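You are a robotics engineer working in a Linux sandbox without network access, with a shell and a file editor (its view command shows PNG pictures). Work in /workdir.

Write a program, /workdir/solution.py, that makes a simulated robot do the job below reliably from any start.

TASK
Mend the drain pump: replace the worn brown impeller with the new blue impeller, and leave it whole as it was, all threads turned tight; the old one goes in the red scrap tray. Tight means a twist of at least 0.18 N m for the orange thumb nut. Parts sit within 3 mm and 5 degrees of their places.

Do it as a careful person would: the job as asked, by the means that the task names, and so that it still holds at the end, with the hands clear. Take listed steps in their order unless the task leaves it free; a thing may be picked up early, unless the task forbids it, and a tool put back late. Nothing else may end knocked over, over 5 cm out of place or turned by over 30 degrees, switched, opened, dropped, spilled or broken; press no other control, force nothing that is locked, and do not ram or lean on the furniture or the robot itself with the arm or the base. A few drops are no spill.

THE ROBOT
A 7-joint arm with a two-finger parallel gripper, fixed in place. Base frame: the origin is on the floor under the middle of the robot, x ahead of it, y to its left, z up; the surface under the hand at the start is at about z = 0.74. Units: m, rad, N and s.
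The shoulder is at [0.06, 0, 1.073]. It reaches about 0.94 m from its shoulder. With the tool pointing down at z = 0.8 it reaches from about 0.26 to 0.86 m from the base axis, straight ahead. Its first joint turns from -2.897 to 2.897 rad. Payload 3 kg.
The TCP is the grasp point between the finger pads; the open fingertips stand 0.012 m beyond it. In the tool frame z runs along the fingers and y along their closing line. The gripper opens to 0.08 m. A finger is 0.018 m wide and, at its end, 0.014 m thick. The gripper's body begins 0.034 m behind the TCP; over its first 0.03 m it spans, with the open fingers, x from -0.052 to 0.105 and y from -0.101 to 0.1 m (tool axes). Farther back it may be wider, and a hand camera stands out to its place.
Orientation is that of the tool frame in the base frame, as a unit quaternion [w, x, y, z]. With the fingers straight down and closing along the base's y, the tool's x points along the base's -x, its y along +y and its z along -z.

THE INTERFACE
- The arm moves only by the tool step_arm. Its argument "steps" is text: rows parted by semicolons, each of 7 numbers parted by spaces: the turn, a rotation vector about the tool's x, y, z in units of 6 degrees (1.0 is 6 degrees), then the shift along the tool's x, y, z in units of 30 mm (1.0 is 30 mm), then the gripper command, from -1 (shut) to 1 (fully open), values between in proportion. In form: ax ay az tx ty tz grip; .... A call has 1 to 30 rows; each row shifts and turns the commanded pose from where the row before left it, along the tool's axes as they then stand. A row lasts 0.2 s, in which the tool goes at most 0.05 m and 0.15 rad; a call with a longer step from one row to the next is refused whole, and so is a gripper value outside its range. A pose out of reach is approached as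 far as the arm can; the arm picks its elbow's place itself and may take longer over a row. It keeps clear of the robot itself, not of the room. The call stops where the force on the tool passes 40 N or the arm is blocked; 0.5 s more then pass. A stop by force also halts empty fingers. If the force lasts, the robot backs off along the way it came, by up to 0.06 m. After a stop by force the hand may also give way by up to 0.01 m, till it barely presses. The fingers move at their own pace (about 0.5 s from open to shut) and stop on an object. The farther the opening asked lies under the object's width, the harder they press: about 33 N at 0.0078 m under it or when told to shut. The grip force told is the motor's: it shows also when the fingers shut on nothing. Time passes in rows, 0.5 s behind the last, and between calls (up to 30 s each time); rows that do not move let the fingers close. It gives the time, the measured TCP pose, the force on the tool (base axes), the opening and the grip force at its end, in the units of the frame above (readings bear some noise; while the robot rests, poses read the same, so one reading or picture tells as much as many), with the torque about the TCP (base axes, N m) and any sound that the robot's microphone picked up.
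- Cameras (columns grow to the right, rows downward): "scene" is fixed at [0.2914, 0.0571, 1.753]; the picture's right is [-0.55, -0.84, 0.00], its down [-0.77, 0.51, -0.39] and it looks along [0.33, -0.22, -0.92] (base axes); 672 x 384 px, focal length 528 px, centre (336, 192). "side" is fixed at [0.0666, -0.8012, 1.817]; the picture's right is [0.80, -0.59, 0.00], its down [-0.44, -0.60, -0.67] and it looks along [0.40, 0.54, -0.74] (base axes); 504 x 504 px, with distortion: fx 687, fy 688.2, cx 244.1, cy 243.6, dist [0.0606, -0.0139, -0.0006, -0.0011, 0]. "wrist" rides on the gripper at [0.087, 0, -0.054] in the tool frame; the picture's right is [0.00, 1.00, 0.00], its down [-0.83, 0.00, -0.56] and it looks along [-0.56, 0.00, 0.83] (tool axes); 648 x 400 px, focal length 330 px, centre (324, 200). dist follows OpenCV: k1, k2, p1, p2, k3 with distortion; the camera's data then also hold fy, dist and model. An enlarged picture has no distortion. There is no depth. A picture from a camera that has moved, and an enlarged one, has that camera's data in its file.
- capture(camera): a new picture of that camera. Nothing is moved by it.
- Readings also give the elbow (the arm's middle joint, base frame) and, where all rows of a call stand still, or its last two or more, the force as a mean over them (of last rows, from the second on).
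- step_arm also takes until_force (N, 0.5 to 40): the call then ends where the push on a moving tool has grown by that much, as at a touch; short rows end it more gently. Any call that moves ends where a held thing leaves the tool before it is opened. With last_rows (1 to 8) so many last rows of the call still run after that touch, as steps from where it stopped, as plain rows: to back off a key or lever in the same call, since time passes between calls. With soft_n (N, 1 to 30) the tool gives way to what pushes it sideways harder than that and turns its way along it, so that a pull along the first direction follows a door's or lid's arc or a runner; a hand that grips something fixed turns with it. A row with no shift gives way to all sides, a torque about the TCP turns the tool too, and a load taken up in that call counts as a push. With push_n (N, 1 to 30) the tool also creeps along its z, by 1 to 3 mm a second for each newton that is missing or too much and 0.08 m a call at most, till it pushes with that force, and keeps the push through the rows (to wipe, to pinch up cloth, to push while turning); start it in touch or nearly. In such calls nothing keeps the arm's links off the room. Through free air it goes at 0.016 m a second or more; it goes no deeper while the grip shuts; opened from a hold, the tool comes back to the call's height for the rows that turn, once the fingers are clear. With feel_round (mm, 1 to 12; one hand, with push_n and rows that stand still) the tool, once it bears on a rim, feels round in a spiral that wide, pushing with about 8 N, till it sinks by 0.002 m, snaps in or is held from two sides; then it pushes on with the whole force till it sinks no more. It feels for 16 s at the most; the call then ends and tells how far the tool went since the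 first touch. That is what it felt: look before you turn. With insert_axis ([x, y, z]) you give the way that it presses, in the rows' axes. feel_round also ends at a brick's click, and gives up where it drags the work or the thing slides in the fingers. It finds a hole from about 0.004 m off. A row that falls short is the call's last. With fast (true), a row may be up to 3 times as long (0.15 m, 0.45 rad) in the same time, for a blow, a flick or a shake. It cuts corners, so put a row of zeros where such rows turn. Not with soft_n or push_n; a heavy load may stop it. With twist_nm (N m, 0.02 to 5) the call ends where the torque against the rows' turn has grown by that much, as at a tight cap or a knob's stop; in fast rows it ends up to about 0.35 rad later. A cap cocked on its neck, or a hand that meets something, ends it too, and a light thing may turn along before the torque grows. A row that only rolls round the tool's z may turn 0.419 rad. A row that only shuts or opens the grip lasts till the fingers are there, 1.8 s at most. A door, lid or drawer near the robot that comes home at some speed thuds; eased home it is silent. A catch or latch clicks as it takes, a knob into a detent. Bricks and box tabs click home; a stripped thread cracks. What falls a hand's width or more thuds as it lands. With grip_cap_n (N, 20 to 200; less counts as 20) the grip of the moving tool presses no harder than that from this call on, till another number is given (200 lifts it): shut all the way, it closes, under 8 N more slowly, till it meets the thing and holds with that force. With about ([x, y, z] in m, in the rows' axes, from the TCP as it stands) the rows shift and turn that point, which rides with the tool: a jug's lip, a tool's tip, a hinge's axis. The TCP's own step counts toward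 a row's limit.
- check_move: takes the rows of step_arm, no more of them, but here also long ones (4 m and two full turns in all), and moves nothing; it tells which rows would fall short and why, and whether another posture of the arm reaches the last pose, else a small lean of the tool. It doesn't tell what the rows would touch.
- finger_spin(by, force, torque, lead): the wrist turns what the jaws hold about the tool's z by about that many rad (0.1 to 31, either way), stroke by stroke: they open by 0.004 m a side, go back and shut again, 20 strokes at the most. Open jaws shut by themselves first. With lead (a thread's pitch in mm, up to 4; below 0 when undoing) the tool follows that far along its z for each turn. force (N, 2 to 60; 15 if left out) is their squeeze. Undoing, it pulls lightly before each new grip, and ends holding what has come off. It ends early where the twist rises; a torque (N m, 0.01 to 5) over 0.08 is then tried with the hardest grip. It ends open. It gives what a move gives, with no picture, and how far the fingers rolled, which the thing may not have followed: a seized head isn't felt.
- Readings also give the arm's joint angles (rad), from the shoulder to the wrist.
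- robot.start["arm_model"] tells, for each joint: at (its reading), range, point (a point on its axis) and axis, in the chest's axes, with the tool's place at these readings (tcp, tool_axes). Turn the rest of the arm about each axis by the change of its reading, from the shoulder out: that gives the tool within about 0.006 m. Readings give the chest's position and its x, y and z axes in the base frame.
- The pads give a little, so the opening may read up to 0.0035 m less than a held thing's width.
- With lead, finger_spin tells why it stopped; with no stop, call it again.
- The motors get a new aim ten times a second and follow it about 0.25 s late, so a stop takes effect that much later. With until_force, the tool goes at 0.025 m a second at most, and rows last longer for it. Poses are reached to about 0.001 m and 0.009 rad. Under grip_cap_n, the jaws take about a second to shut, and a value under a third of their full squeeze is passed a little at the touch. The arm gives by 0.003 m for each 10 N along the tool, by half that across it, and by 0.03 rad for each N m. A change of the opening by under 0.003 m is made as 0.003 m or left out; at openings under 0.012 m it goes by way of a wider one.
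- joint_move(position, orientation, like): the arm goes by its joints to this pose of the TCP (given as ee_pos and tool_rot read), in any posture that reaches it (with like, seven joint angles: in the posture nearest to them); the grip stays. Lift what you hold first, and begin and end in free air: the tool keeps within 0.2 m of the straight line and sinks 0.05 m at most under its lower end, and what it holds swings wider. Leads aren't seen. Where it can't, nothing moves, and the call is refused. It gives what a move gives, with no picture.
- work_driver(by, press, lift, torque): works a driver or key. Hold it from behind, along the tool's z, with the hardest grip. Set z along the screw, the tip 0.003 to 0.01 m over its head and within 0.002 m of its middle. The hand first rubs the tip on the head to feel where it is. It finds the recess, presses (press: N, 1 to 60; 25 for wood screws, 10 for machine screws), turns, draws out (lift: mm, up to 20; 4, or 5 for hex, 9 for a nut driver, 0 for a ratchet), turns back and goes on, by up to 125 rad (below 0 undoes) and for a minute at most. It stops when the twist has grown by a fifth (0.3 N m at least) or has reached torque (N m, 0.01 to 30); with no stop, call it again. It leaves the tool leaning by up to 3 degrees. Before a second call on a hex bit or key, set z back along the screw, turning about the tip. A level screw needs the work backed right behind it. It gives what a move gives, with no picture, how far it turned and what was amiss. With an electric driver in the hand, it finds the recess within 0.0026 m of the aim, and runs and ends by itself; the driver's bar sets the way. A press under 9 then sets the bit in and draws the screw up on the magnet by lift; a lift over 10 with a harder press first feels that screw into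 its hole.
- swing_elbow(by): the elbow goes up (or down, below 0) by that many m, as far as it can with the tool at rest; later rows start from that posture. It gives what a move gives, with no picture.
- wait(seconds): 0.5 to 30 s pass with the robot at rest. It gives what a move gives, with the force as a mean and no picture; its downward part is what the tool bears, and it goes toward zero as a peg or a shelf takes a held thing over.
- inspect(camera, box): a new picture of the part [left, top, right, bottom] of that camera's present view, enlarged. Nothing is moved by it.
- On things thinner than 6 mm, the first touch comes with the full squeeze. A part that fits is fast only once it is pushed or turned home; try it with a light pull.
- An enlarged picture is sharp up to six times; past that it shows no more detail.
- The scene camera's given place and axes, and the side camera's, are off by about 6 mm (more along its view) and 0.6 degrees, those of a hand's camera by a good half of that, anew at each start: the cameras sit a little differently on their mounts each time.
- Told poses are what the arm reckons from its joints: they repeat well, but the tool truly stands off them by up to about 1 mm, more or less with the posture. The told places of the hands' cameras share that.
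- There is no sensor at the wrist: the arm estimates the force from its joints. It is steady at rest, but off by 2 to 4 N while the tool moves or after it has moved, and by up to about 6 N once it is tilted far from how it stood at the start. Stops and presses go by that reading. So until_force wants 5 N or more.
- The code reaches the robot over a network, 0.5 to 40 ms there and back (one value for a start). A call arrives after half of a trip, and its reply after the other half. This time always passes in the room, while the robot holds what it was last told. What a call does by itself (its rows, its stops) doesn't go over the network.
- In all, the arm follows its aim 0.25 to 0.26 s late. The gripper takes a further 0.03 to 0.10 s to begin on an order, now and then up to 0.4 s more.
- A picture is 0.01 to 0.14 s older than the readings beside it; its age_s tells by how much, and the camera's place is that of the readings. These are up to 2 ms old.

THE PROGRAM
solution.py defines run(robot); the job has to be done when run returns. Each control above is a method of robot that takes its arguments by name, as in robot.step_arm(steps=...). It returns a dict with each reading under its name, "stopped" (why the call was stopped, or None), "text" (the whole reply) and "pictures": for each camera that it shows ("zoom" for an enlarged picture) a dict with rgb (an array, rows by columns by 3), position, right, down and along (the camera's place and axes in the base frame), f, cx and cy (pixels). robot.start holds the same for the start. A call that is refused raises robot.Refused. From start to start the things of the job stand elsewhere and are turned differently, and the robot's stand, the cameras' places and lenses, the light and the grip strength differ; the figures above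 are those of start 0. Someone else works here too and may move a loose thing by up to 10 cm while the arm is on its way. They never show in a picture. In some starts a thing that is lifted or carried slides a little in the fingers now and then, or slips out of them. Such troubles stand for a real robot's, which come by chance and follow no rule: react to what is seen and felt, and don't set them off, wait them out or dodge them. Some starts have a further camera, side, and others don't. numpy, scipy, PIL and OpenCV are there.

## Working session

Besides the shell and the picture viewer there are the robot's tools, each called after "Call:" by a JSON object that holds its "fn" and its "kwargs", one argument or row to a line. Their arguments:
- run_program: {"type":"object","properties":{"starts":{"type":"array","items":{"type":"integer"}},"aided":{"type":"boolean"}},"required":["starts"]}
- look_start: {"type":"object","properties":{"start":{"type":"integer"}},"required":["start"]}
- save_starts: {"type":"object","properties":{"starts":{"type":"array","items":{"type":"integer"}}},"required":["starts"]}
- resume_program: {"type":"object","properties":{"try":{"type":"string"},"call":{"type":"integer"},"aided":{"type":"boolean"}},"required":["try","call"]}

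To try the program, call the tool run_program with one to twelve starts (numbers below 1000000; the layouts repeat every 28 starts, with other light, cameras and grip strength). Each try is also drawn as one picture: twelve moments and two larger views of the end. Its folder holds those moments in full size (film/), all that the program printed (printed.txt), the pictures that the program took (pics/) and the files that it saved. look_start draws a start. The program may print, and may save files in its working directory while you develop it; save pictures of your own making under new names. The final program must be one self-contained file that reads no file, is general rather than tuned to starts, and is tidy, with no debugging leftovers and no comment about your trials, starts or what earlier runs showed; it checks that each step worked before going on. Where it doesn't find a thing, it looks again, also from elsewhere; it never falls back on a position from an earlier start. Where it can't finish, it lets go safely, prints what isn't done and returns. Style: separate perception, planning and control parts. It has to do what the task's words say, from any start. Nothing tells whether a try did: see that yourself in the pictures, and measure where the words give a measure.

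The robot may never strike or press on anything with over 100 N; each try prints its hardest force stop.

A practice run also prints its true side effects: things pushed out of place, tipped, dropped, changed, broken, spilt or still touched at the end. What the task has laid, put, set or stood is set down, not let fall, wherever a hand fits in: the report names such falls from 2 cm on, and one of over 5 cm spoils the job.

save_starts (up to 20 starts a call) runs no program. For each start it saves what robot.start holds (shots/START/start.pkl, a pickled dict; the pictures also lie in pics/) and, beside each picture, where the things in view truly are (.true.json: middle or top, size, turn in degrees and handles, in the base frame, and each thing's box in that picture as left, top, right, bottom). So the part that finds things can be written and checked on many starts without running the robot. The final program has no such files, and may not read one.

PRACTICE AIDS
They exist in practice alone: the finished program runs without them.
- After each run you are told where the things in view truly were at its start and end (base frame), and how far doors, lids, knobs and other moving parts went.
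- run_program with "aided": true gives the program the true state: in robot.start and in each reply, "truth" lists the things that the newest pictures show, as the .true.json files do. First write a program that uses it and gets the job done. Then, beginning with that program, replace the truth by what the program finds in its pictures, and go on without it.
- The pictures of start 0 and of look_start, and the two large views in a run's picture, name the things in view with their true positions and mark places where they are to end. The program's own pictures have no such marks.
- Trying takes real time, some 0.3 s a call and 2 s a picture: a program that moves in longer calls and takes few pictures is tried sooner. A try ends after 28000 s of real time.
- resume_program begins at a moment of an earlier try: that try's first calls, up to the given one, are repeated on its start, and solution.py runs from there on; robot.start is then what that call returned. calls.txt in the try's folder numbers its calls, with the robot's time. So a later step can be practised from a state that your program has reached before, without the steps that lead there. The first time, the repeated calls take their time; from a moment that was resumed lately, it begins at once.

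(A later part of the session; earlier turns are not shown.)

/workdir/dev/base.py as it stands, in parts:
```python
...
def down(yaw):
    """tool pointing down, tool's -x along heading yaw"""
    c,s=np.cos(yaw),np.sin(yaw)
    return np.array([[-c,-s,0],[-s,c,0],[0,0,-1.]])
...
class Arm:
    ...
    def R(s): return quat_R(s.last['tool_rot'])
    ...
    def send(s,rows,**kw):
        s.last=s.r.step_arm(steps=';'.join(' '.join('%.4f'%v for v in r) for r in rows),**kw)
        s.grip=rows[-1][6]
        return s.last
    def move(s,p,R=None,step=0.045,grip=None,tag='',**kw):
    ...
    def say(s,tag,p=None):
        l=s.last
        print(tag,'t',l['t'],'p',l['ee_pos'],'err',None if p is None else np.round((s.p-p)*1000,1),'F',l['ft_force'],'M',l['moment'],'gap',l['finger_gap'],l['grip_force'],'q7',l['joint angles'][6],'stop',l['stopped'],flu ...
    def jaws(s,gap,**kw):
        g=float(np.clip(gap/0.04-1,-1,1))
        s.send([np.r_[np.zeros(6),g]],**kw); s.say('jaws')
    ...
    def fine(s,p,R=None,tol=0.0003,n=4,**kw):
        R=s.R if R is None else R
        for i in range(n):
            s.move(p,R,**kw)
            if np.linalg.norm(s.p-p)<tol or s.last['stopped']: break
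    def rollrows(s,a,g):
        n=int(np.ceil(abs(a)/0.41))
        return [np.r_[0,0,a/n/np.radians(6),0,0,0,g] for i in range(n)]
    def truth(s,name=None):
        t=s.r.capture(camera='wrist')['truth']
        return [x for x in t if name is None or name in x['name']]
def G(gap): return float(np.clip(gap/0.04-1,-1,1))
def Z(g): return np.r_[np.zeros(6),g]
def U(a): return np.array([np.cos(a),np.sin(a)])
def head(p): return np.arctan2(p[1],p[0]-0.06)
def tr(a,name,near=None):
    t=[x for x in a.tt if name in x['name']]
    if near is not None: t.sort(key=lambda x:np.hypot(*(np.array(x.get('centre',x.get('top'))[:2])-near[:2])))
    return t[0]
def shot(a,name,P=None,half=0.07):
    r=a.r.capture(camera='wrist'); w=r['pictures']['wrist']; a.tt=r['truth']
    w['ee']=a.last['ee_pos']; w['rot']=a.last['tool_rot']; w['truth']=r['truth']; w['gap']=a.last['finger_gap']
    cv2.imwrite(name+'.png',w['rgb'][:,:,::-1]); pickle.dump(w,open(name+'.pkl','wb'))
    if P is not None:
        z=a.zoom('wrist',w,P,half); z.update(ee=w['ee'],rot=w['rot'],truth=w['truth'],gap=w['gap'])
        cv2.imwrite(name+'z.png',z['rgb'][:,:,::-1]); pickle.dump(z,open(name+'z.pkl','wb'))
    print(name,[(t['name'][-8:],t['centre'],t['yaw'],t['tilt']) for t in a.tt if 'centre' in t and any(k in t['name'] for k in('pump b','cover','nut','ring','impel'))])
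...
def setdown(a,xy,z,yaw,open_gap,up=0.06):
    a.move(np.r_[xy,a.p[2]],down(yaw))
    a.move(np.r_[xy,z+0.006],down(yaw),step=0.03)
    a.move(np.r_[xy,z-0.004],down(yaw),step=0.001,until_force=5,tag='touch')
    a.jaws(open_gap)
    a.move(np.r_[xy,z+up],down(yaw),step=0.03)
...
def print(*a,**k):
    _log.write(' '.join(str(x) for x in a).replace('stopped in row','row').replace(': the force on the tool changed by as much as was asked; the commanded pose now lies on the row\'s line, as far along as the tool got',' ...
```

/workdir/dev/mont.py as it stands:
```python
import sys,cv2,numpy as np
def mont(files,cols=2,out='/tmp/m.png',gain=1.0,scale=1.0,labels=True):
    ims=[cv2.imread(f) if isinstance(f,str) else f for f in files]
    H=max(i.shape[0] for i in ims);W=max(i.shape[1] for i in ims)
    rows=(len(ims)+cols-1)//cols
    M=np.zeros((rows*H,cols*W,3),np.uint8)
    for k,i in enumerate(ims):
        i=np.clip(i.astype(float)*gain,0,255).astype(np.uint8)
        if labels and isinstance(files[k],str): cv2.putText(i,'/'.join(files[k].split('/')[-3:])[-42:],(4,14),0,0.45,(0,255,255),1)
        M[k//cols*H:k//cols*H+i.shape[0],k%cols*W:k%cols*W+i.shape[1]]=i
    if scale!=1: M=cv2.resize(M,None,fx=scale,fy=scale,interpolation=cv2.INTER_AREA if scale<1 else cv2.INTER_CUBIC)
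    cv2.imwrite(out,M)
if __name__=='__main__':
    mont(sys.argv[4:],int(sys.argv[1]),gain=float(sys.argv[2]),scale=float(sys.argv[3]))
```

```bash
cd /workdir/runs/008_start0; grep 'joint angles' log.txt | cut -c250-; grep -v '^move  \|^\[\|^back\|^shut\|^jaws' log.txt| sed "s/ stop None//;s/err None//;s/('impeller[^)]*)[, ]*//g;s/('eal r[^)]*)[, ]*//g;s/('mp cov[^)]*)[, ]*//g;s/('humb nut', .0.4[^)]*)[, ]*//g;s/('humb nut', .0.61[^)]*)[, ]*//g; s/: the torque grew.*/ TWIST/" | sed -n '63,112p' | grep -v '^    {}' | cut -c1-200; grep '^    ' log.txt | sort | cut -c1-8| uniq -c; python3 ../../dev/mont.py 3 1.4 0.7 nutover0.png nutin0.png nutover2.png nutin2.png ringin.png end.png
```

```text
.011, 1.801, 2.241, 1.239, 1.079, 1.56] | elbow: [0.2322, 0.232, 1.225] | chest position: [0.0, 0.0002, 1.0731] | chest axes: [[1.0, 0.0, 0.0], [0.0, 1.0, 0.0], [0.0, 0.0, 1.0]] | fingers rolled: 6.004 | strokes: 3
t [('ump body', [0.569, -0.104, 0.79], -123.0, 0), ('humb nut', [0.572, -0.052, 0.843], 178.0, 0), ]
inc0 t 500.3 p [0.5735, -0.051, 0.8569]  F [-2.8, -4.0, -0.9] M [0.17, -0.05, -0.16] gap 0.0245 32.9 q7 2.073
inc1 t 501.0 p [0.5735, -0.0511, 0.857]  F [-3.4, -2.7, -0.4] M [0.01, -0.05, -0.13] gap 0.0245 33.0 q7 2.073
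inc2 t 501.7 p [0.5735, -0.051, 0.857]  F [-3.3, -3.0, -0.6] M [0.02, -0.06, -0.13] gap 0.0245 33.0 q7 2.073
inc3 t 502.4 p [0.5735, -0.051, 0.857]  F [-3.2, -3.1, -0.5] M [0.03, -0.06, -0.13] gap 0.0245 33.0 q7 2.073
t [('ump body', [0.569, -0.103, 0.79], -122.0, 0), ('humb nut', [0.571, -0.051, 0.843], 176.0, 0), ]
inc4 t 503.1 p [0.5735, -0.051, 0.857]  F [-3.2, -3.0, -0.5] M [0.03, -0.04, -0.13] gap 0.0245 33.2 q7 2.073
inc5 t 503.8 p [0.5735, -0.051, 0.857]  F [-3.2, -3.0, -0.6] M [0.03, -0.04, -0.13] gap 0.0245 33.3 q7 2.073
inc6 t 504.5 p [0.5735, -0.051, 0.857]  F [-3.2, -2.9, -0.6] M [0.01, -0.05, -0.13] gap 0.0245 33.1 q7 2.073
inc7 t 505.2 p [0.5735, -0.051, 0.857]  F [-3.3, -2.9, -0.6] M [0.02, -0.06, -0.13] gap 0.0245 33.1 q7 2.073
t [('ump body', [0.569, -0.103, 0.79], -122.0, 0), ('humb nut', [0.571, -0.051, 0.843], 176.0, 0), ]
nutover2 [('ump body', [0.569, -0.103, 0.79], -122.0, 0), ('humb nut', [0.571, -0.051, 0.843], 176.0, 0), ('humb nut', [0.52, -0.127, 0.858], 35.0, 0), ]
move seat t 529.0 p [0.5236, -0.1283, 0.8584] err [-0.3  0.   5.4] F [0.0, 0.4, 1.2] M [0.1, 0.04, 0.16] gap 0.0247 33.0 q7 -3.538 stop row 10 TOUCH
nutin2 [('ump body', [0.569, -0.103, 0.79], -122.0, 0), ('humb nut', [0.571, -0.051, 0.843], 176.0, 0), ('humb nut', [0.521, -0.127, 0.849], 35.0, 1), ]
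turn0 t 532.5 p [0.5233, -0.1283, 0.8589]  F [-0.8, 0.5, -1.7] M [-0.02, -0.05, -0.16] gap 0.0247 33.7 q7 0.634
t [('ump body', [0.569, -0.103, 0.79], -122.0, 0), ('humb nut', [0.571, -0.051, 0.843], 176.0, 0), ('humb nut', [0.523, -0.131, 0.849], 138.0, 0), ]
turn1 t 539.6 p [0.5231, -0.1279, 0.8577]  F [0.0, 0.0, -1.8] M [-0.1, 0.12, 0.08] gap 0.0 25.0 q7 0.66
turn2 t 546.7 p [0.5233, -0.1279, 0.857]  F [-1.2, -0.1, -0.5] M [0.03, 0.03, 0.02] gap 0.0 25.8 q7 0.644
turn3 t 554.4 p [0.5236, -0.1282, 0.8566]  F [-0.5, 1.7, -1.3] M [-0.11, 0.02, 0.05] gap 0.0 25.9 q7 0.642
t [('ump body', [0.569, -0.103, 0.79], -122.0, 0), ('humb nut', [0.571, -0.051, 0.843], 176.0, 0), ('humb nut', [0.539, -0.22, 0.752], 112.0, 90), ]
turn4 t 560.2 p [0.523, -0.1278, 0.8558]  F [-1.9, 0.0, -0.6] M [0.17, -0.14, -0.14] gap 0.0 25.8 q7 -2.14 stop row 5 TWIST
t [('ump body', [0.569, -0.103, 0.79], -122.0, 0), ('humb nut', [0.571, -0.051, 0.843], 176.0, 0), ('humb nut', [0.539, -0.22, 0.752], 112.0, 90), ]
turn5 t 565.7 p [0.5232, -0.1285, 0.8552]  F [-1.0, 0.8, -2.3] M [-0.1, -0.08, -0.08] gap 0.0 25.9 q7 0.658
turn6 t 571.4 p [0.523, -0.1273, 0.854]  F [-1.5, 2.0, -1.3] M [-0.09, -0.03, -0.03] gap 0.0 26.0 q7 -2.742 stop row 3 TWIST
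t [('ump body', [0.569, -0.103, 0.79], -122.0, 0), ('humb nut', [0.571, -0.051, 0.843], 176.0, 0), ('humb nut', [0.539, -0.22, 0.752], 112.0, 90), ]
inc0 t 575.2 p [0.5231, -0.1277, 0.8544]  F [-0.8, 1.8, -0.1] M [-0.16, 0.1, 0.19] gap 0.0 25.2 q7 -2.213
inc1 t 576.0 p [0.5231, -0.1277, 0.8545]  F [-1.1, 1.7, -0.8] M [-0.05, 0.13, 0.09] gap 0.0 25.6 q7 -2.166
inc2 t 576.6 p [0.5232, -0.1276, 0.8545]  F [-1.1, 1.4, -1.0] M [-0.02, -0.08, -0.18] gap 0.0 26.1 q7 -2.121
inc3 t 577.4 p [0.5231, -0.1277, 0.8546]  F [-0.8, 1.2, -1.7] M [0.02, 0.0, -0.08] gap 0.0 26.0 q7 -2.073
t [('ump body', [0.569, -0.103, 0.79], -122.0, 0), ('humb nut', [0.571, -0.051, 0.843], 176.0, 0), ('humb nut', [0.539, -0.22, 0.752], 112.0, 90), ]
inc4 t 578.1 p [0.523, -0.1277, 0.8545]  F [-0.8, 1.5, -1.1] M [-0.07, 0.1, -0.1] gap 0.0 25.3 q7 -2.028
inc5 t 578.8 p [0.523, -0.1278, 0.8544]  F [-0.3, 1.8, -0.5] M [-0.23, 0.04, -0.09] gap 0.0 25.8 q7 -1.983
inc6 t 579.5 p [0.523, -0.1278, 0.8544]  F [-1.3, 1.6, -0.5] M [-0.22, -0.1, -0.12] gap 0.0 25.2 q7 -1.937
inc7 t 580.2 p [0.5228, -0.1277, 0.8543]  F [-1.5, 0.7, -0.2] M [-0.18, -0.12, -0.14] gap 0.0 25.6 q7 -1.897
     12     {} -
     22     {} 0
     12     {} 1
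```

View /tmp/m.png

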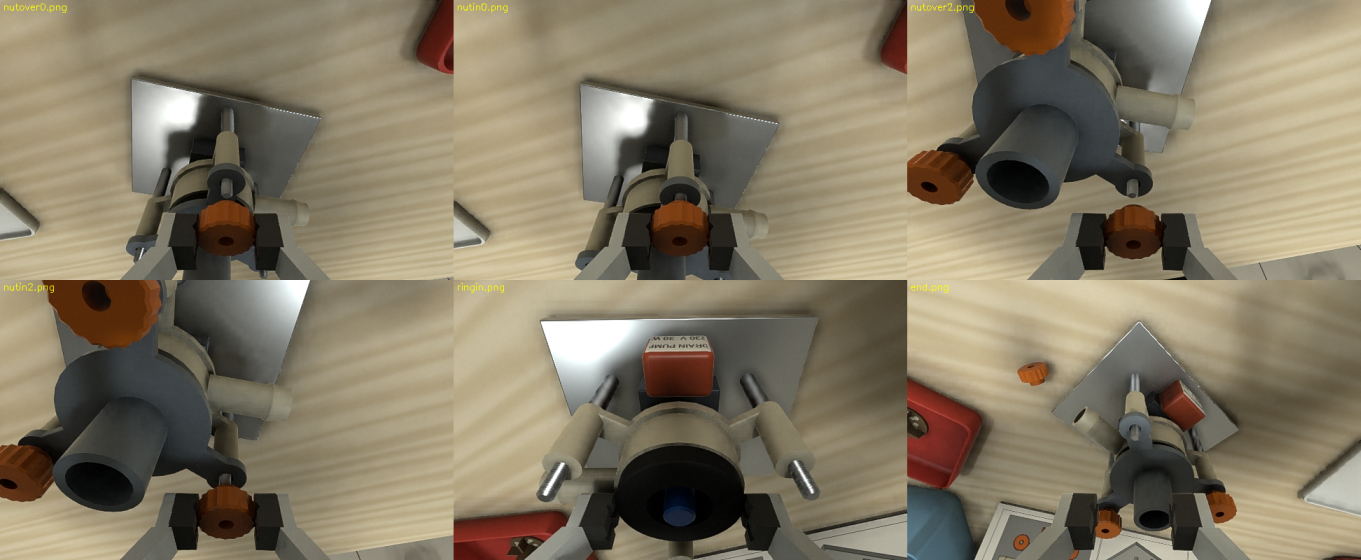

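```bash
cd /workdir; awk '$2>422 && $2<426' runs/008_start0/calls.txt; cat dev/base.py > solution.py; cat >> solution.py <<'E'
def yawof(R): return float(np.arctan2(-R[1,0],-R[0,0]))
def nut(a):
    t=a.truth(); n=[x for x in t if 'nut' in x['name'] and x['centre'][0]>0.6][0]; b=[x for x in t if 'pump body' in x['name']][0]
    print('NUT',n['centre'],n['yaw'],n['tilt'],'body',b['centre'],b['yaw']); return n
def run(robot):
    a=Arm(robot); a.grip=-1
    O=G(0.033)
    a.send([Z(O)]+a.rollrows(-1.0,O)+[Z(O)])
    for k in range(3):
        a.send([Z(-1)]+a.rollrows(4.0,-1)+[Z(-1),Z(O)]+a.rollrows(-4.0,O)+[np.r_[0,0,0,0,0,0.0006/0.03,O]]); a.say('stroke'); nut(a)
    for k in range(4):
        a.jaws(0)
        for j in range(10):
            a.send(a.rollrows(0.3,-1)); a.say('inc'); 
            if j%5==4: nut(a)
            ex={k:v for k,v in a.last.items() if k not in('text','truth','pictures','t','ee_pos','tool_rot','ft_force','moment','finger_gap','grip_force','joint angles','elbow','chest position','chest axes','stopped') and 'allow' not in k}
            if ex: print(ex)
        a.jaws(0.033)
        a.send(a.rollrows(-3.0,O)+[np.r_[0,0,0,0,0,0.0004/0.03,O]])
E
```

```text
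276 422.3 s step_arm
277 423.0 s step_arm
278 423.0 s capture
279 423.9 s step_arm
280 424.8 s step_arm
```

Call:
{"fn": "resume_program", "kwargs": {
  "try": "008_start0",
  "call": 277,
  "aided": true
}}

```text
start 0: the program ran to its end; ended at 488 s after 67 calls; force stops 0; side effects: none; picture: runs/009_start0/film.png
truly, at the start (base frame, m): pump body middle [0.57, -0.104, 0.79], turned -123.0 degrees; blue impeller middle [0.632, 0.212, 0.761], turned 21.0 degrees; seal ring middle [0.57, -0.104, 0.819], turned -123.0 degrees; pump cover middle [0.581, -0.111, 0.846], turned -123.0 degrees; orange thumb nut middle [0.613, -0.132, 0.84], turned -123.0 degrees; orange thumb nut middle [0.572, -0.052, 0.84], turned -123.0 degrees; orange thumb nut middle [0.523, -0.128, 0.84], turned -123.0 degrees; scrap top [0.632, -0.363, 0.744], turned -113.0 degrees
truly, at the end (base frame, m): pump body middle [0.569, -0.105, 0.79], turned -122.0 degrees; blue impeller middle [0.569, -0.105, 0.815], turned -32.0 degrees; seal ring middle [0.569, -0.105, 0.82], turned -123.0 degrees; pump cover middle [0.58, -0.113, 0.846], turned -122.0 degrees; orange thumb nut middle [0.613, -0.133, 0.839], turned -20.0 degrees; orange thumb nut middle [0.409, -0.104, 0.748], turned -142.0 degrees; orange thumb nut middle [0.411, -0.044, 0.748], turned -131.0 degrees; worn brown impeller middle [0.632, -0.363, 0.761], turned -124.0 degrees; scrap top [0.632, -0.363, 0.744], turned -113.0 degrees; red scrap tray middle [0.632, -0.363, 0.754], turned -113.0 degrees; pump leaflet middle [0.884, -0.081, 0.873], turned -98.0 degrees; spares tray middle [0.597, 0.213, 0.748], turned -96.0 degrees; yellow t-shirt middle [0.868, -0.47, 0.776], its own corners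 (two of the hem, then the upper outer ends) [[0.789, -0.475, 0.745], [0.861, -0.467, 0.745], [0.917, -0.569, 0.745], [0.813, -0.393, 0.745]], the middle of its top edge [0.952, -0.493, 0.749], 20% lying open; blue washing tub middle [0.865, -0.48, 0.782], turned -90.0 degrees
```

```bash
cd /workdir; d=$(ls -d runs/*start0*|tail -1); cd $d; tail -1 calls.txt; sed "s/ stop None//;s/err None//" log.txt | cut -c1-200
```

```text
344 488.1 s step_arm
stroke t 430.2 p [0.6129, -0.1323, 0.853]  F [-1.2, 0.8, -0.3] M [-0.09, -0.12, -0.2] gap 0.0335 0.0 q7 -2.723
NUT [0.613, -0.133, 0.843] 42.0 0 body [0.569, -0.105, 0.79] -122.0
stroke t 435.9 p [0.6129, -0.1323, 0.8521]  F [-1.3, 0.5, -0.6] M [-0.09, -0.11, -0.02] gap 0.0335 0.0 q7 -2.731
NUT [0.613, -0.133, 0.842] 174.0 0 body [0.569, -0.105, 0.79] -122.0
stroke t 441.6 p [0.613, -0.1322, 0.8517]  F [-1.2, 2.3, -1.0] M [-0.27, -0.22, 0.17] gap 0.0335 0.1 q7 -2.731
NUT [0.613, -0.133, 0.841] -52.0 0 body [0.569, -0.105, 0.79] -122.0
jaws t 442.5 p [0.6128, -0.1325, 0.8517]  F [-2.0, 1.5, -0.6] M [-0.26, -0.19, 0.15] gap 0.0239 32.5 q7 -2.73
inc t 443.2 p [0.6129, -0.1325, 0.8517]  F [-0.8, 2.5, 0.0] M [-0.3, -0.05, -0.13] gap 0.0239 33.5 q7 -2.454
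inc t 443.9 p [0.613, -0.1325, 0.8517]  F [-1.8, 1.0, -0.9] M [-0.17, -0.23, 0.02] gap 0.0239 33.2 q7 -2.182
inc t 444.6 p [0.6131, -0.1326, 0.8517]  F [-0.6, 1.0, -0.3] M [-0.21, -0.09, -0.12] gap 0.0239 32.9 q7 -1.909
inc t 445.4 p [0.6132, -0.1327, 0.8516]  F [-0.8, 1.8, -1.4] M [-0.2, -0.08, -0.11] gap 0.0239 32.8 q7 -1.632
inc t 446.1 p [0.6131, -0.1328, 0.8516]  F [-1.0, 2.0, -1.5] M [-0.12, 0.02, 0.09] gap 0.0238 33.1 q7 -1.344
NUT [0.613, -0.133, 0.841] -135.0 0 body [0.569, -0.105, 0.79] -122.0
inc t 446.9 p [0.6133, -0.133, 0.8517]  F [-0.3, -0.6, -1.1] M [-0.01, -0.03, -0.02] gap 0.0236 32.8 q7 -1.059
inc t 447.7 p [0.6133, -0.133, 0.8517]  F [-1.4, 0.0, -1.0] M [0.24, 0.09, 0.01] gap 0.0236 32.9 q7 -0.775
inc t 448.4 p [0.6133, -0.1331, 0.8516]  F [-1.7, 1.0, 0.1] M [-0.14, -0.03, 0.02] gap 0.0236 32.8 q7 -0.485
inc t 449.2 p [0.6132, -0.1331, 0.8516]  F [-1.1, 0.2, -1.1] M [0.11, 0.12, -0.04] gap 0.0236 32.8 q7 -0.195
inc t 449.9 p [0.6132, -0.1332, 0.8516]  F [-1.0, -0.8, -0.5] M [0.25, -0.19, -0.12] gap 0.0236 32.7 q7 0.098
NUT [0.613, -0.133, 0.841] 141.0 0 body [0.569, -0.105, 0.79] -122.0
jaws t 450.8 p [0.6132, -0.1332, 0.8516]  F [-1.0, 0.0, -0.5] M [0.08, -0.08, -0.08] gap 0.0335 0.2 q7 0.096
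jaws t 454.2 p [0.6131, -0.133, 0.8515]  F [0.4, 0.1, 0.3] M [0.04, -0.09, 0.0] gap 0.0239 33.3 q7 -2.744
inc t 454.9 p [0.6131, -0.133, 0.8515]  F [-0.9, 1.0, 0.7] M [-0.2, -0.09, 0.01] gap 0.0238 32.5 q7 -2.468
inc t 455.6 p [0.6131, -0.1331, 0.8515]  F [-0.9, -0.2, -0.7] M [0.02, -0.06, -0.14] gap 0.0238 33.3 q7 -2.194
inc t 456.3 p [0.6131, -0.1331, 0.8515]  F [-1.2, -0.3, 0.5] M [-0.22, 0.06, -0.04] gap 0.0238 32.7 q7 -1.92
inc t 457.0 p [0.613, -0.1331, 0.8515]  F [-1.8, 1.1, 0.0] M [0.16, -0.04, -0.09] gap 0.0238 32.5 q7 -1.627
inc t 457.7 p [0.613, -0.1331, 0.8515]  F [-1.8, 0.8, -0.6] M [-0.07, -0.18, -0.13] gap 0.0238 32.9 q7 -1.342
NUT [0.613, -0.133, 0.841] 52.0 0 body [0.569, -0.105, 0.79] -122.0
inc t 458.4 p [0.613, -0.1331, 0.8515]  F [-0.4, 1.1, -0.1] M [-0.07, -0.26, -0.23] gap 0.0238 33.2 q7 -1.059
inc t 459.1 p [0.613, -0.1331, 0.8514]  F [-0.6, 3.1, -0.5] M [-0.2, -0.01, -0.13] gap 0.0238 32.8 q7 -0.773
inc t 459.8 p [0.6129, -0.133, 0.8514]  F [-0.9, -0.5, -1.5] M [0.06, 0.03, -0.04] gap 0.0236 33.0 q7 -0.489
inc t 460.5 p [0.6129, -0.133, 0.8514]  F [-1.3, 0.3, -1.2] M [0.1, -0.14, 0.01] gap 0.0236 32.8 q7 -0.199
inc t 461.2 p [0.613, -0.133, 0.8513]  F [-1.8, 1.9, -0.6] M [-0.18, 0.06, 0.07] gap 0.0236 33.4 q7 0.093
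NUT [0.613, -0.133, 0.84] -35.0 0 body [0.569, -0.105, 0.79] -122.0
jaws t 462.1 p [0.613, -0.1331, 0.8513]  F [-1.2, 1.1, -0.7] M [-0.16, 0.09, 0.05] gap 0.0335 0.1 q7 0.093
jaws t 465.3 p [0.613, -0.1324, 0.8508]  F [-0.8, 2.1, -0.3] M [-0.3, -0.17, -0.14] gap 0.0245 32.7 q7 -2.744
inc t 466.0 p [0.6132, -0.1324, 0.8508]  F [-1.9, 2.8, -0.5] M [0.04, 0.03, -0.17] gap 0.0245 33.1 q7 -2.475
inc t 466.7 p [0.6133, -0.1324, 0.8508]  F [-1.0, 0.5, -0.4] M [-0.12, -0.1, 0.04] gap 0.0245 32.7 q7 -2.194
inc t 467.4 p [0.6135, -0.1325, 0.8508]  F [0.4, -0.8, -1.0] M [-0.07, 0.0, 0.08] gap 0.0245 33.2 q7 -1.918
inc t 468.1 p [0.6135, -0.1326, 0.8508]  F [-1.1, 1.1, 0.2] M [-0.18, -0.01, -0.21] gap 0.0245 33.2 q7 -1.637
inc t 468.8 p [0.6135, -0.1327, 0.8507]  F [2.3, 0.1, -0.4] M [-0.14, -0.07, -0.01] gap 0.0245 32.7 q7 -1.351
NUT [0.613, -0.133, 0.84] -121.0 0 body [0.569, -0.105, 0.79] -122.0
inc t 469.5 p [0.6136, -0.1329, 0.8507]  F [1.2, 1.2, -1.2] M [-0.4, -0.33, -0.08] gap 0.0245 33.6 q7 -1.061
inc t 470.4 p [0.6136, -0.1331, 0.8507]  F [3.5, -1.0, -0.4] M [-0.17, 0.05, -0.07] gap 0.0245 32.9 q7 -0.773
inc t 471.2 p [0.6135, -0.1331, 0.8506]  F [2.5, -1.6, 0.1] M [-0.23, -0.19, -0.17] gap 0.0245 32.3 q7 -0.485
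inc t 471.9 p [0.6134, -0.1332, 0.8506]  F [2.6, -1.8, -1.2] M [-0.08, 0.13, -0.14] gap 0.0245 33.3 q7 -0.192
inc t 472.6 p [0.6133, -0.1333, 0.8506]  F [3.5, -1.8, -0.6] M [-0.29, 0.05, -0.05] gap 0.0245 32.5 q7 0.096
NUT [0.613, -0.133, 0.84] 152.0 0 body [0.569, -0.105, 0.79] -122.0
jaws t 474.3 p [0.6133, -0.1333, 0.8506]  F [-1.3, 0.9, -0.7] M [-0.26, -0.01, -0.06] gap 0.0335 0.1 q7 0.099
jaws t 477.5 p [0.6132, -0.1328, 0.8509]  F [-0.3, -0.3, -1.5] M [-0.02, 0.19, -0.1] gap 0.025 33.0 q7 -2.735
inc t 478.2 p [0.6132, -0.1328, 0.8508]  F [-1.0, 0.8, -1.3] M [-0.07, 0.08, -0.04] gap 0.025 32.7 q7 -2.466
inc t 478.9 p [0.6132, -0.1329, 0.8508]  F [-2.1, 0.3, -1.5] M [-0.26, -0.19, -0.13] gap 0.025 33.2 q7 -2.192
inc t 479.6 p [0.6132, -0.1328, 0.8508]  F [-1.2, -0.4, -0.6] M [0.04, 0.07, -0.05] gap 0.025 32.6 q7 -1.911
inc t 480.3 p [0.6132, -0.1328, 0.8508]  F [-0.7, 0.4, -0.1] M [-0.04, -0.06, -0.02] gap 0.025 32.4 q7 -1.632
inc t 481.1 p [0.6132, -0.1328, 0.8508]  F [-1.4, -0.8, -1.3] M [0.09, -0.19, -0.22] gap 0.025 33.1 q7 -1.346
NUT [0.613, -0.133, 0.84] 66.0 0 body [0.569, -0.105, 0.79] -122.0
inc t 481.8 p [0.6132, -0.1328, 0.8507]  F [-0.5, 0.8, -0.9] M [-0.02, -0.09, -0.09] gap 0.025 32.8 q7 -1.059
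inc t 482.5 p [0.6132, -0.1329, 0.8507]  F [-1.5, 0.7, -0.2] M [-0.03, 0.03, -0.15] gap 0.025 32.8 q7 -0.777
inc t 483.2 p [0.6132, -0.1329, 0.8507]  F [-0.6, 0.5, -0.4] M [-0.17, -0.01, -0.23] gap 0.025 32.9 q7 -0.489
inc t 483.9 p [0.6132, -0.1329, 0.8506]  F [-1.2, 0.7, -0.8] M [-0.07, 0.01, -0.2] gap 0.025 32.6 q7 -0.195
inc t 484.6 p [0.6132, -0.1329, 0.8506]  F [-2.0, 1.0, -0.4] M [-0.03, -0.04, 0.11] gap 0.025 33.6 q7 0.091
NUT [0.613, -0.133, 0.839] -19.0 0 body [0.569, -0.105, 0.79] -122.0
jaws t 485.8 p [0.6132, -0.1329, 0.8506]  F [-1.7, 0.7, -0.8] M [-0.04, -0.01, 0.03] gap 0.0329 0.1 q7 0.093
```

```bash
cd /workdir; cat dev/base.py > solution.py; cat >> solution.py <<'E'
def yawof(R): return float(np.arctan2(-R[1,0],-R[0,0]))
def nut(a):
    t=a.truth(); n=[x for x in t if 'nut' in x['name'] and x['centre'][0]>0.59][0]; b=[x for x in t if 'pump body' in x['name']][0]
    print('NUT',n['centre'],n['yaw'],n['tilt'],'body',b['centre'],b['yaw'],'hand',round(np.degrees(yawof(a.R)),1)); return n
def run(robot):
    a=Arm(robot)
    O=G(0.033); a.grip=O
    for k in range(2):
        a.jaws(0)
        for j in range(14):
            a.send(a.rollrows(0.2,-1)); a.say('inc'); 
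            if j%2==1: nut(a)
            ex={k:v for k,v in a.last.items() if k not in('text','truth','pictures','t','ee_pos','tool_rot','ft_force','moment','finger_gap','grip_force','joint angles','elbow','chest position','chest axes','stopped') and 'allow' not in k}
            if ex: print(ex)
        a.jaws(0.033)
        a.send(a.rollrows(-2.8,O)+[np.r_[0,0,0,0,0,0.0004/0.03,O]])
E
```

```text
(no output)
```

Call:
{"fn": "resume_program", "kwargs": {
  "try": "009_start0",
  "call": 344,
  "aided": true
}}

```text
start 0: the program ran to its end; ended at 516 s after 48 calls; force stops 0; side effects: none; picture: runs/010_start0/film.png
truly, at the start (base frame, m): pump body middle [0.57, -0.104, 0.79], turned -123.0 degrees; blue impeller middle [0.632, 0.212, 0.761], turned 21.0 degrees; seal ring middle [0.57, -0.104, 0.819], turned -123.0 degrees; pump cover middle [0.581, -0.111, 0.846], turned -123.0 degrees; orange thumb nut middle [0.613, -0.132, 0.84], turned -123.0 degrees; orange thumb nut middle [0.572, -0.052, 0.84], turned -123.0 degrees; orange thumb nut middle [0.523, -0.128, 0.84], turned -123.0 degrees; scrap top [0.632, -0.363, 0.744], turned -113.0 degrees
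truly, at the end (base frame, m): pump body middle [0.569, -0.105, 0.79], turned -123.0 degrees; seal ring middle [0.569, -0.105, 0.82], turned -123.0 degrees; pump cover middle [0.58, -0.112, 0.846], turned -123.0 degrees; orange thumb nut middle [0.613, -0.133, 0.839], turned -83.0 degrees; orange thumb nut middle [0.409, -0.104, 0.748], turned -142.0 degrees; orange thumb nut middle [0.411, -0.044, 0.748], turned -131.0 degrees; worn brown impeller middle [0.632, -0.363, 0.761], turned -124.0 degrees; scrap top [0.632, -0.363, 0.744], turned -113.0 degrees; red scrap tray middle [0.632, -0.363, 0.754], turned -113.0 degrees; pump leaflet middle [0.884, -0.081, 0.873], turned -98.0 degrees; spares tray middle [0.597, 0.213, 0.748], turned -96.0 degrees; yellow t-shirt middle [0.868, -0.47, 0.776], its own corners (two of the hem, then the upper outer ends) [[0.789, -0.475, 0.745], [0.861, -0.467, 0.745], [0.917, -0.569, 0.745], [0.813, -0.393, 0.745]], the middle of its top edge [0.952, -0.493, 0.749], 20% lying open; blue washing tub middle [0.865, -0.48, 0.782], turned -90.0 degrees
```

```bash
cd /workdir; d=$(ls -d runs/*start0*|tail -1); cd $d; tail -1 calls.txt; sed "s/ stop None//;s/err None//;s/ p \[[^]]*\]//" log.txt | cut -c1-200
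```

```text
392 516.4 s step_arm
jaws t 489.0  F [1.9, -0.3, -1.9] M [0.1, -0.02, -0.13] gap 0.025 32.8 q7 -2.747
inc t 489.7  F [-0.5, -0.2, -1.1] M [0.09, 0.0, 0.14] gap 0.025 33.3 q7 -2.571
inc t 490.4  F [-1.7, 0.2, -0.5] M [0.01, 0.09, -0.19] gap 0.0241 32.4 q7 -2.381
NUT [0.613, -0.133, 0.839] -31.0 0 body [0.569, -0.105, 0.79] -122.0 hand 89.2
inc t 491.1  F [-3.4, -0.7, -1.5] M [-0.05, -0.11, 0.18] gap 0.0236 32.8 q7 -2.203
inc t 491.8  F [-1.0, 1.0, -1.0] M [-0.24, 0.27, 0.17] gap 0.0234 32.8 q7 -2.016
NUT [0.613, -0.133, 0.839] -46.0 0 body [0.569, -0.105, 0.79] -122.0 hand 66.7
inc t 492.6  F [-0.9, 2.4, -1.2] M [-0.17, 0.13, 0.18] gap 0.0236 32.7 q7 -1.834
inc t 493.2  F [-0.9, 0.2, -0.8] M [0.06, -0.05, 0.36] gap 0.0236 32.4 q7 -1.648
NUT [0.613, -0.133, 0.839] -67.0 0 body [0.569, -0.105, 0.79] -122.0 hand 44.2
inc t 494.0  F [-0.9, 0.7, -1.0] M [-0.22, -0.04, 0.69] gap 0.0238 32.9 q7 -1.463
inc t 494.7  F [1.0, 0.2, -0.4] M [0.01, -0.02, 0.36] gap 0.025 32.7 q7 -1.267
NUT [0.613, -0.133, 0.839] -76.0 0 body [0.569, -0.105, 0.79] -123.0 hand 20.9
inc t 495.4  F [2.5, -2.1, -1.1] M [-0.24, -0.12, 0.08] gap 0.025 32.9 q7 -1.066
inc t 496.1  F [0.3, -2.0, -0.6] M [-0.08, -0.31, -0.13] gap 0.0239 33.4 q7 -0.873
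NUT [0.613, -0.133, 0.839] -76.0 0 body [0.569, -0.105, 0.79] -123.0 hand -2.7
inc t 496.8  F [-3.2, -1.4, -0.4] M [0.08, -0.05, 0.2] gap 0.0238 32.7 q7 -0.696
inc t 497.5  F [0.6, -1.9, 1.0] M [-0.11, -0.11, 0.37] gap 0.0248 32.9 q7 -0.503
NUT [0.613, -0.133, 0.839] -78.0 0 body [0.569, -0.105, 0.79] -123.0 hand -24.8
inc t 498.2  F [-0.9, -3.3, -1.1] M [-0.24, -0.09, 0.01] gap 0.025 33.1 q7 -0.297
inc t 498.9  F [-2.9, -2.1, 0.3] M [-0.14, -0.09, 0.01] gap 0.0241 32.7 q7 -0.101
NUT [0.613, -0.133, 0.839] -78.0 0 body [0.569, -0.105, 0.79] -123.0 hand -48.6
jaws t 499.8  F [-0.5, 0.7, -0.1] M [-0.08, -0.14, 0.07] gap 0.0329 0.0 q7 -0.105
jaws t 502.8  F [-1.9, 1.3, -0.1] M [-0.17, -0.04, -0.06] gap 0.0247 32.8 q7 -2.752
inc t 503.5  F [-3.6, 1.7, 0.0] M [0.06, -0.33, 0.16] gap 0.025 32.5 q7 -2.571
inc t 504.3  F [-0.8, 0.3, -0.6] M [0.14, -0.1, 0.07] gap 0.0245 33.4 q7 -2.379
NUT [0.613, -0.133, 0.839] -78.0 0 body [0.569, -0.105, 0.79] -123.0 hand 89.1
inc t 505.1  F [-1.0, 1.3, 0.7] M [0.11, 0.21, 0.35] gap 0.0236 32.5 q7 -2.211
inc t 505.8  F [-1.6, 1.7, 0.6] M [-0.09, 0.3, 0.16] gap 0.0247 33.0 q7 -2.023
NUT [0.613, -0.133, 0.839] -80.0 0 body [0.569, -0.105, 0.79] -123.0 hand 66.7
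inc t 506.7  F [0.6, 0.9, -0.2] M [-0.03, 0.43, -0.01] gap 0.025 32.7 q7 -1.834
inc t 507.4  F [0.3, 0.3, 0.4] M [0.01, 0.17, -0.03] gap 0.0247 32.4 q7 -1.639
NUT [0.613, -0.133, 0.839] -80.0 0 body [0.569, -0.105, 0.79] -123.0 hand 43.3
inc t 508.1  F [-1.1, 0.4, -0.3] M [0.06, 0.13, 0.2] gap 0.0236 32.9 q7 -1.461
inc t 508.8  F [0.8, -2.2, -0.6] M [0.07, -0.03, 0.34] gap 0.0245 33.5 q7 -1.276
NUT [0.613, -0.133, 0.839] -81.0 0 body [0.569, -0.105, 0.79] -123.0 hand 21.1
inc t 509.5  F [-2.7, -1.8, 0.9] M [0.07, 0.1, 0.25] gap 0.025 33.2 q7 -1.07
inc t 510.2  F [2.0, 0.2, 3.1] M [0.08, -0.07, -0.15] gap 0.0247 33.2 q7 -0.883
NUT [0.613, -0.133, 0.839] -82.0 0 body [0.569, -0.105, 0.79] -123.0 hand -2.5
inc t 510.9  F [-3.2, -1.6, 0.4] M [0.24, 0.04, 0.1] gap 0.0236 32.7 q7 -0.688
inc t 511.6  F [0.1, -5.2, -0.5] M [-0.12, 0.0, 0.24] gap 0.0245 32.6 q7 -0.501
NUT [0.613, -0.133, 0.839] -82.0 0 body [0.569, -0.105, 0.79] -123.0 hand -25.1
inc t 512.4  F [-0.8, -4.7, -0.8] M [0.15, -0.05, -0.01] gap 0.025 33.1 q7 -0.3
inc t 513.0  F [-3.1, -1.7, 1.8] M [-0.06, 0.09, 0.11] gap 0.0247 32.8 q7 -0.103
NUT [0.613, -0.133, 0.839] -82.0 0 body [0.569, -0.105, 0.79] -123.0 hand -48.4
jaws t 514.3  F [-1.3, 0.4, -0.7] M [-0.06, 0.0, 0.03] gap 0.0326 0.0 q7 -0.105
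```

```bash
cd /workdir; cat dev/base.py > solution.py; cat >> solution.py <<'E'
def run(robot):
    a=Arm(robot); a.tt=robot.start['truth']
    def upd():
        a.tt=robot.capture(camera='scene')['truth']
    b=tr(a,'pump body'); C=np.array(b['centre'][:2]); yaw=np.radians(b['yaw'])
    scrap=np.array(tr(a,'scrap')['top']); blue=np.array(tr(a,'blue imp')['centre'])
    h=head(C); side=np.round(np.arctan2(*(blue-scrap)[1::-1])/(np.pi/2))*np.pi/2-np.pi/2
    f,l=U(side),U(side+np.pi/2)
    a.move(np.r_[C-0.05*f,1.05],down(h)); shot(a,'over')
    for k,(dy,z) in enumerate([(-1.2,0.92),(0.6,0.97),(2.2,0.92)]):
        C=np.array(tr(a,'pump body')['centre'][:2])
        a.move(np.r_[C,z],down(h+dy)); shot(a,'cal%d'%k,np.r_[C,0.848],0.075)
    a.move(np.r_[blue[:2],0.92],down(head(blue)),grip=G(0.04)); shot(a,'blue0'); blue=np.array(tr(a,'blue imp')['centre'])
    a.move(np.r_[blue[:2],0.84]);  shot(a,'blue1',blue,0.04); blue=np.array(tr(a,'blue imp')['centre'])
    a.fine(np.r_[blue[:2],0.780],step=0.02,n=2); a.jaws(0); shot(a,'bluegrip')
    a.move(a.p+[0,0,0.03],step=0.01,tag='lift'); shot(a,'held0'); a.move(np.r_[blue[:2],0.90],tag='up'); shot(a,'held1',a.p-[0,0,0.015],0.03)
    sp=C-0.16*f
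    a.move(np.r_[sp,0.90],down(head(sp)),tag='carry'); shot(a,'held2')
    setdown(a,sp,0.776,head(sp),0.04,0.08); shot(a,'put')
E
```

```text
(no output)
```

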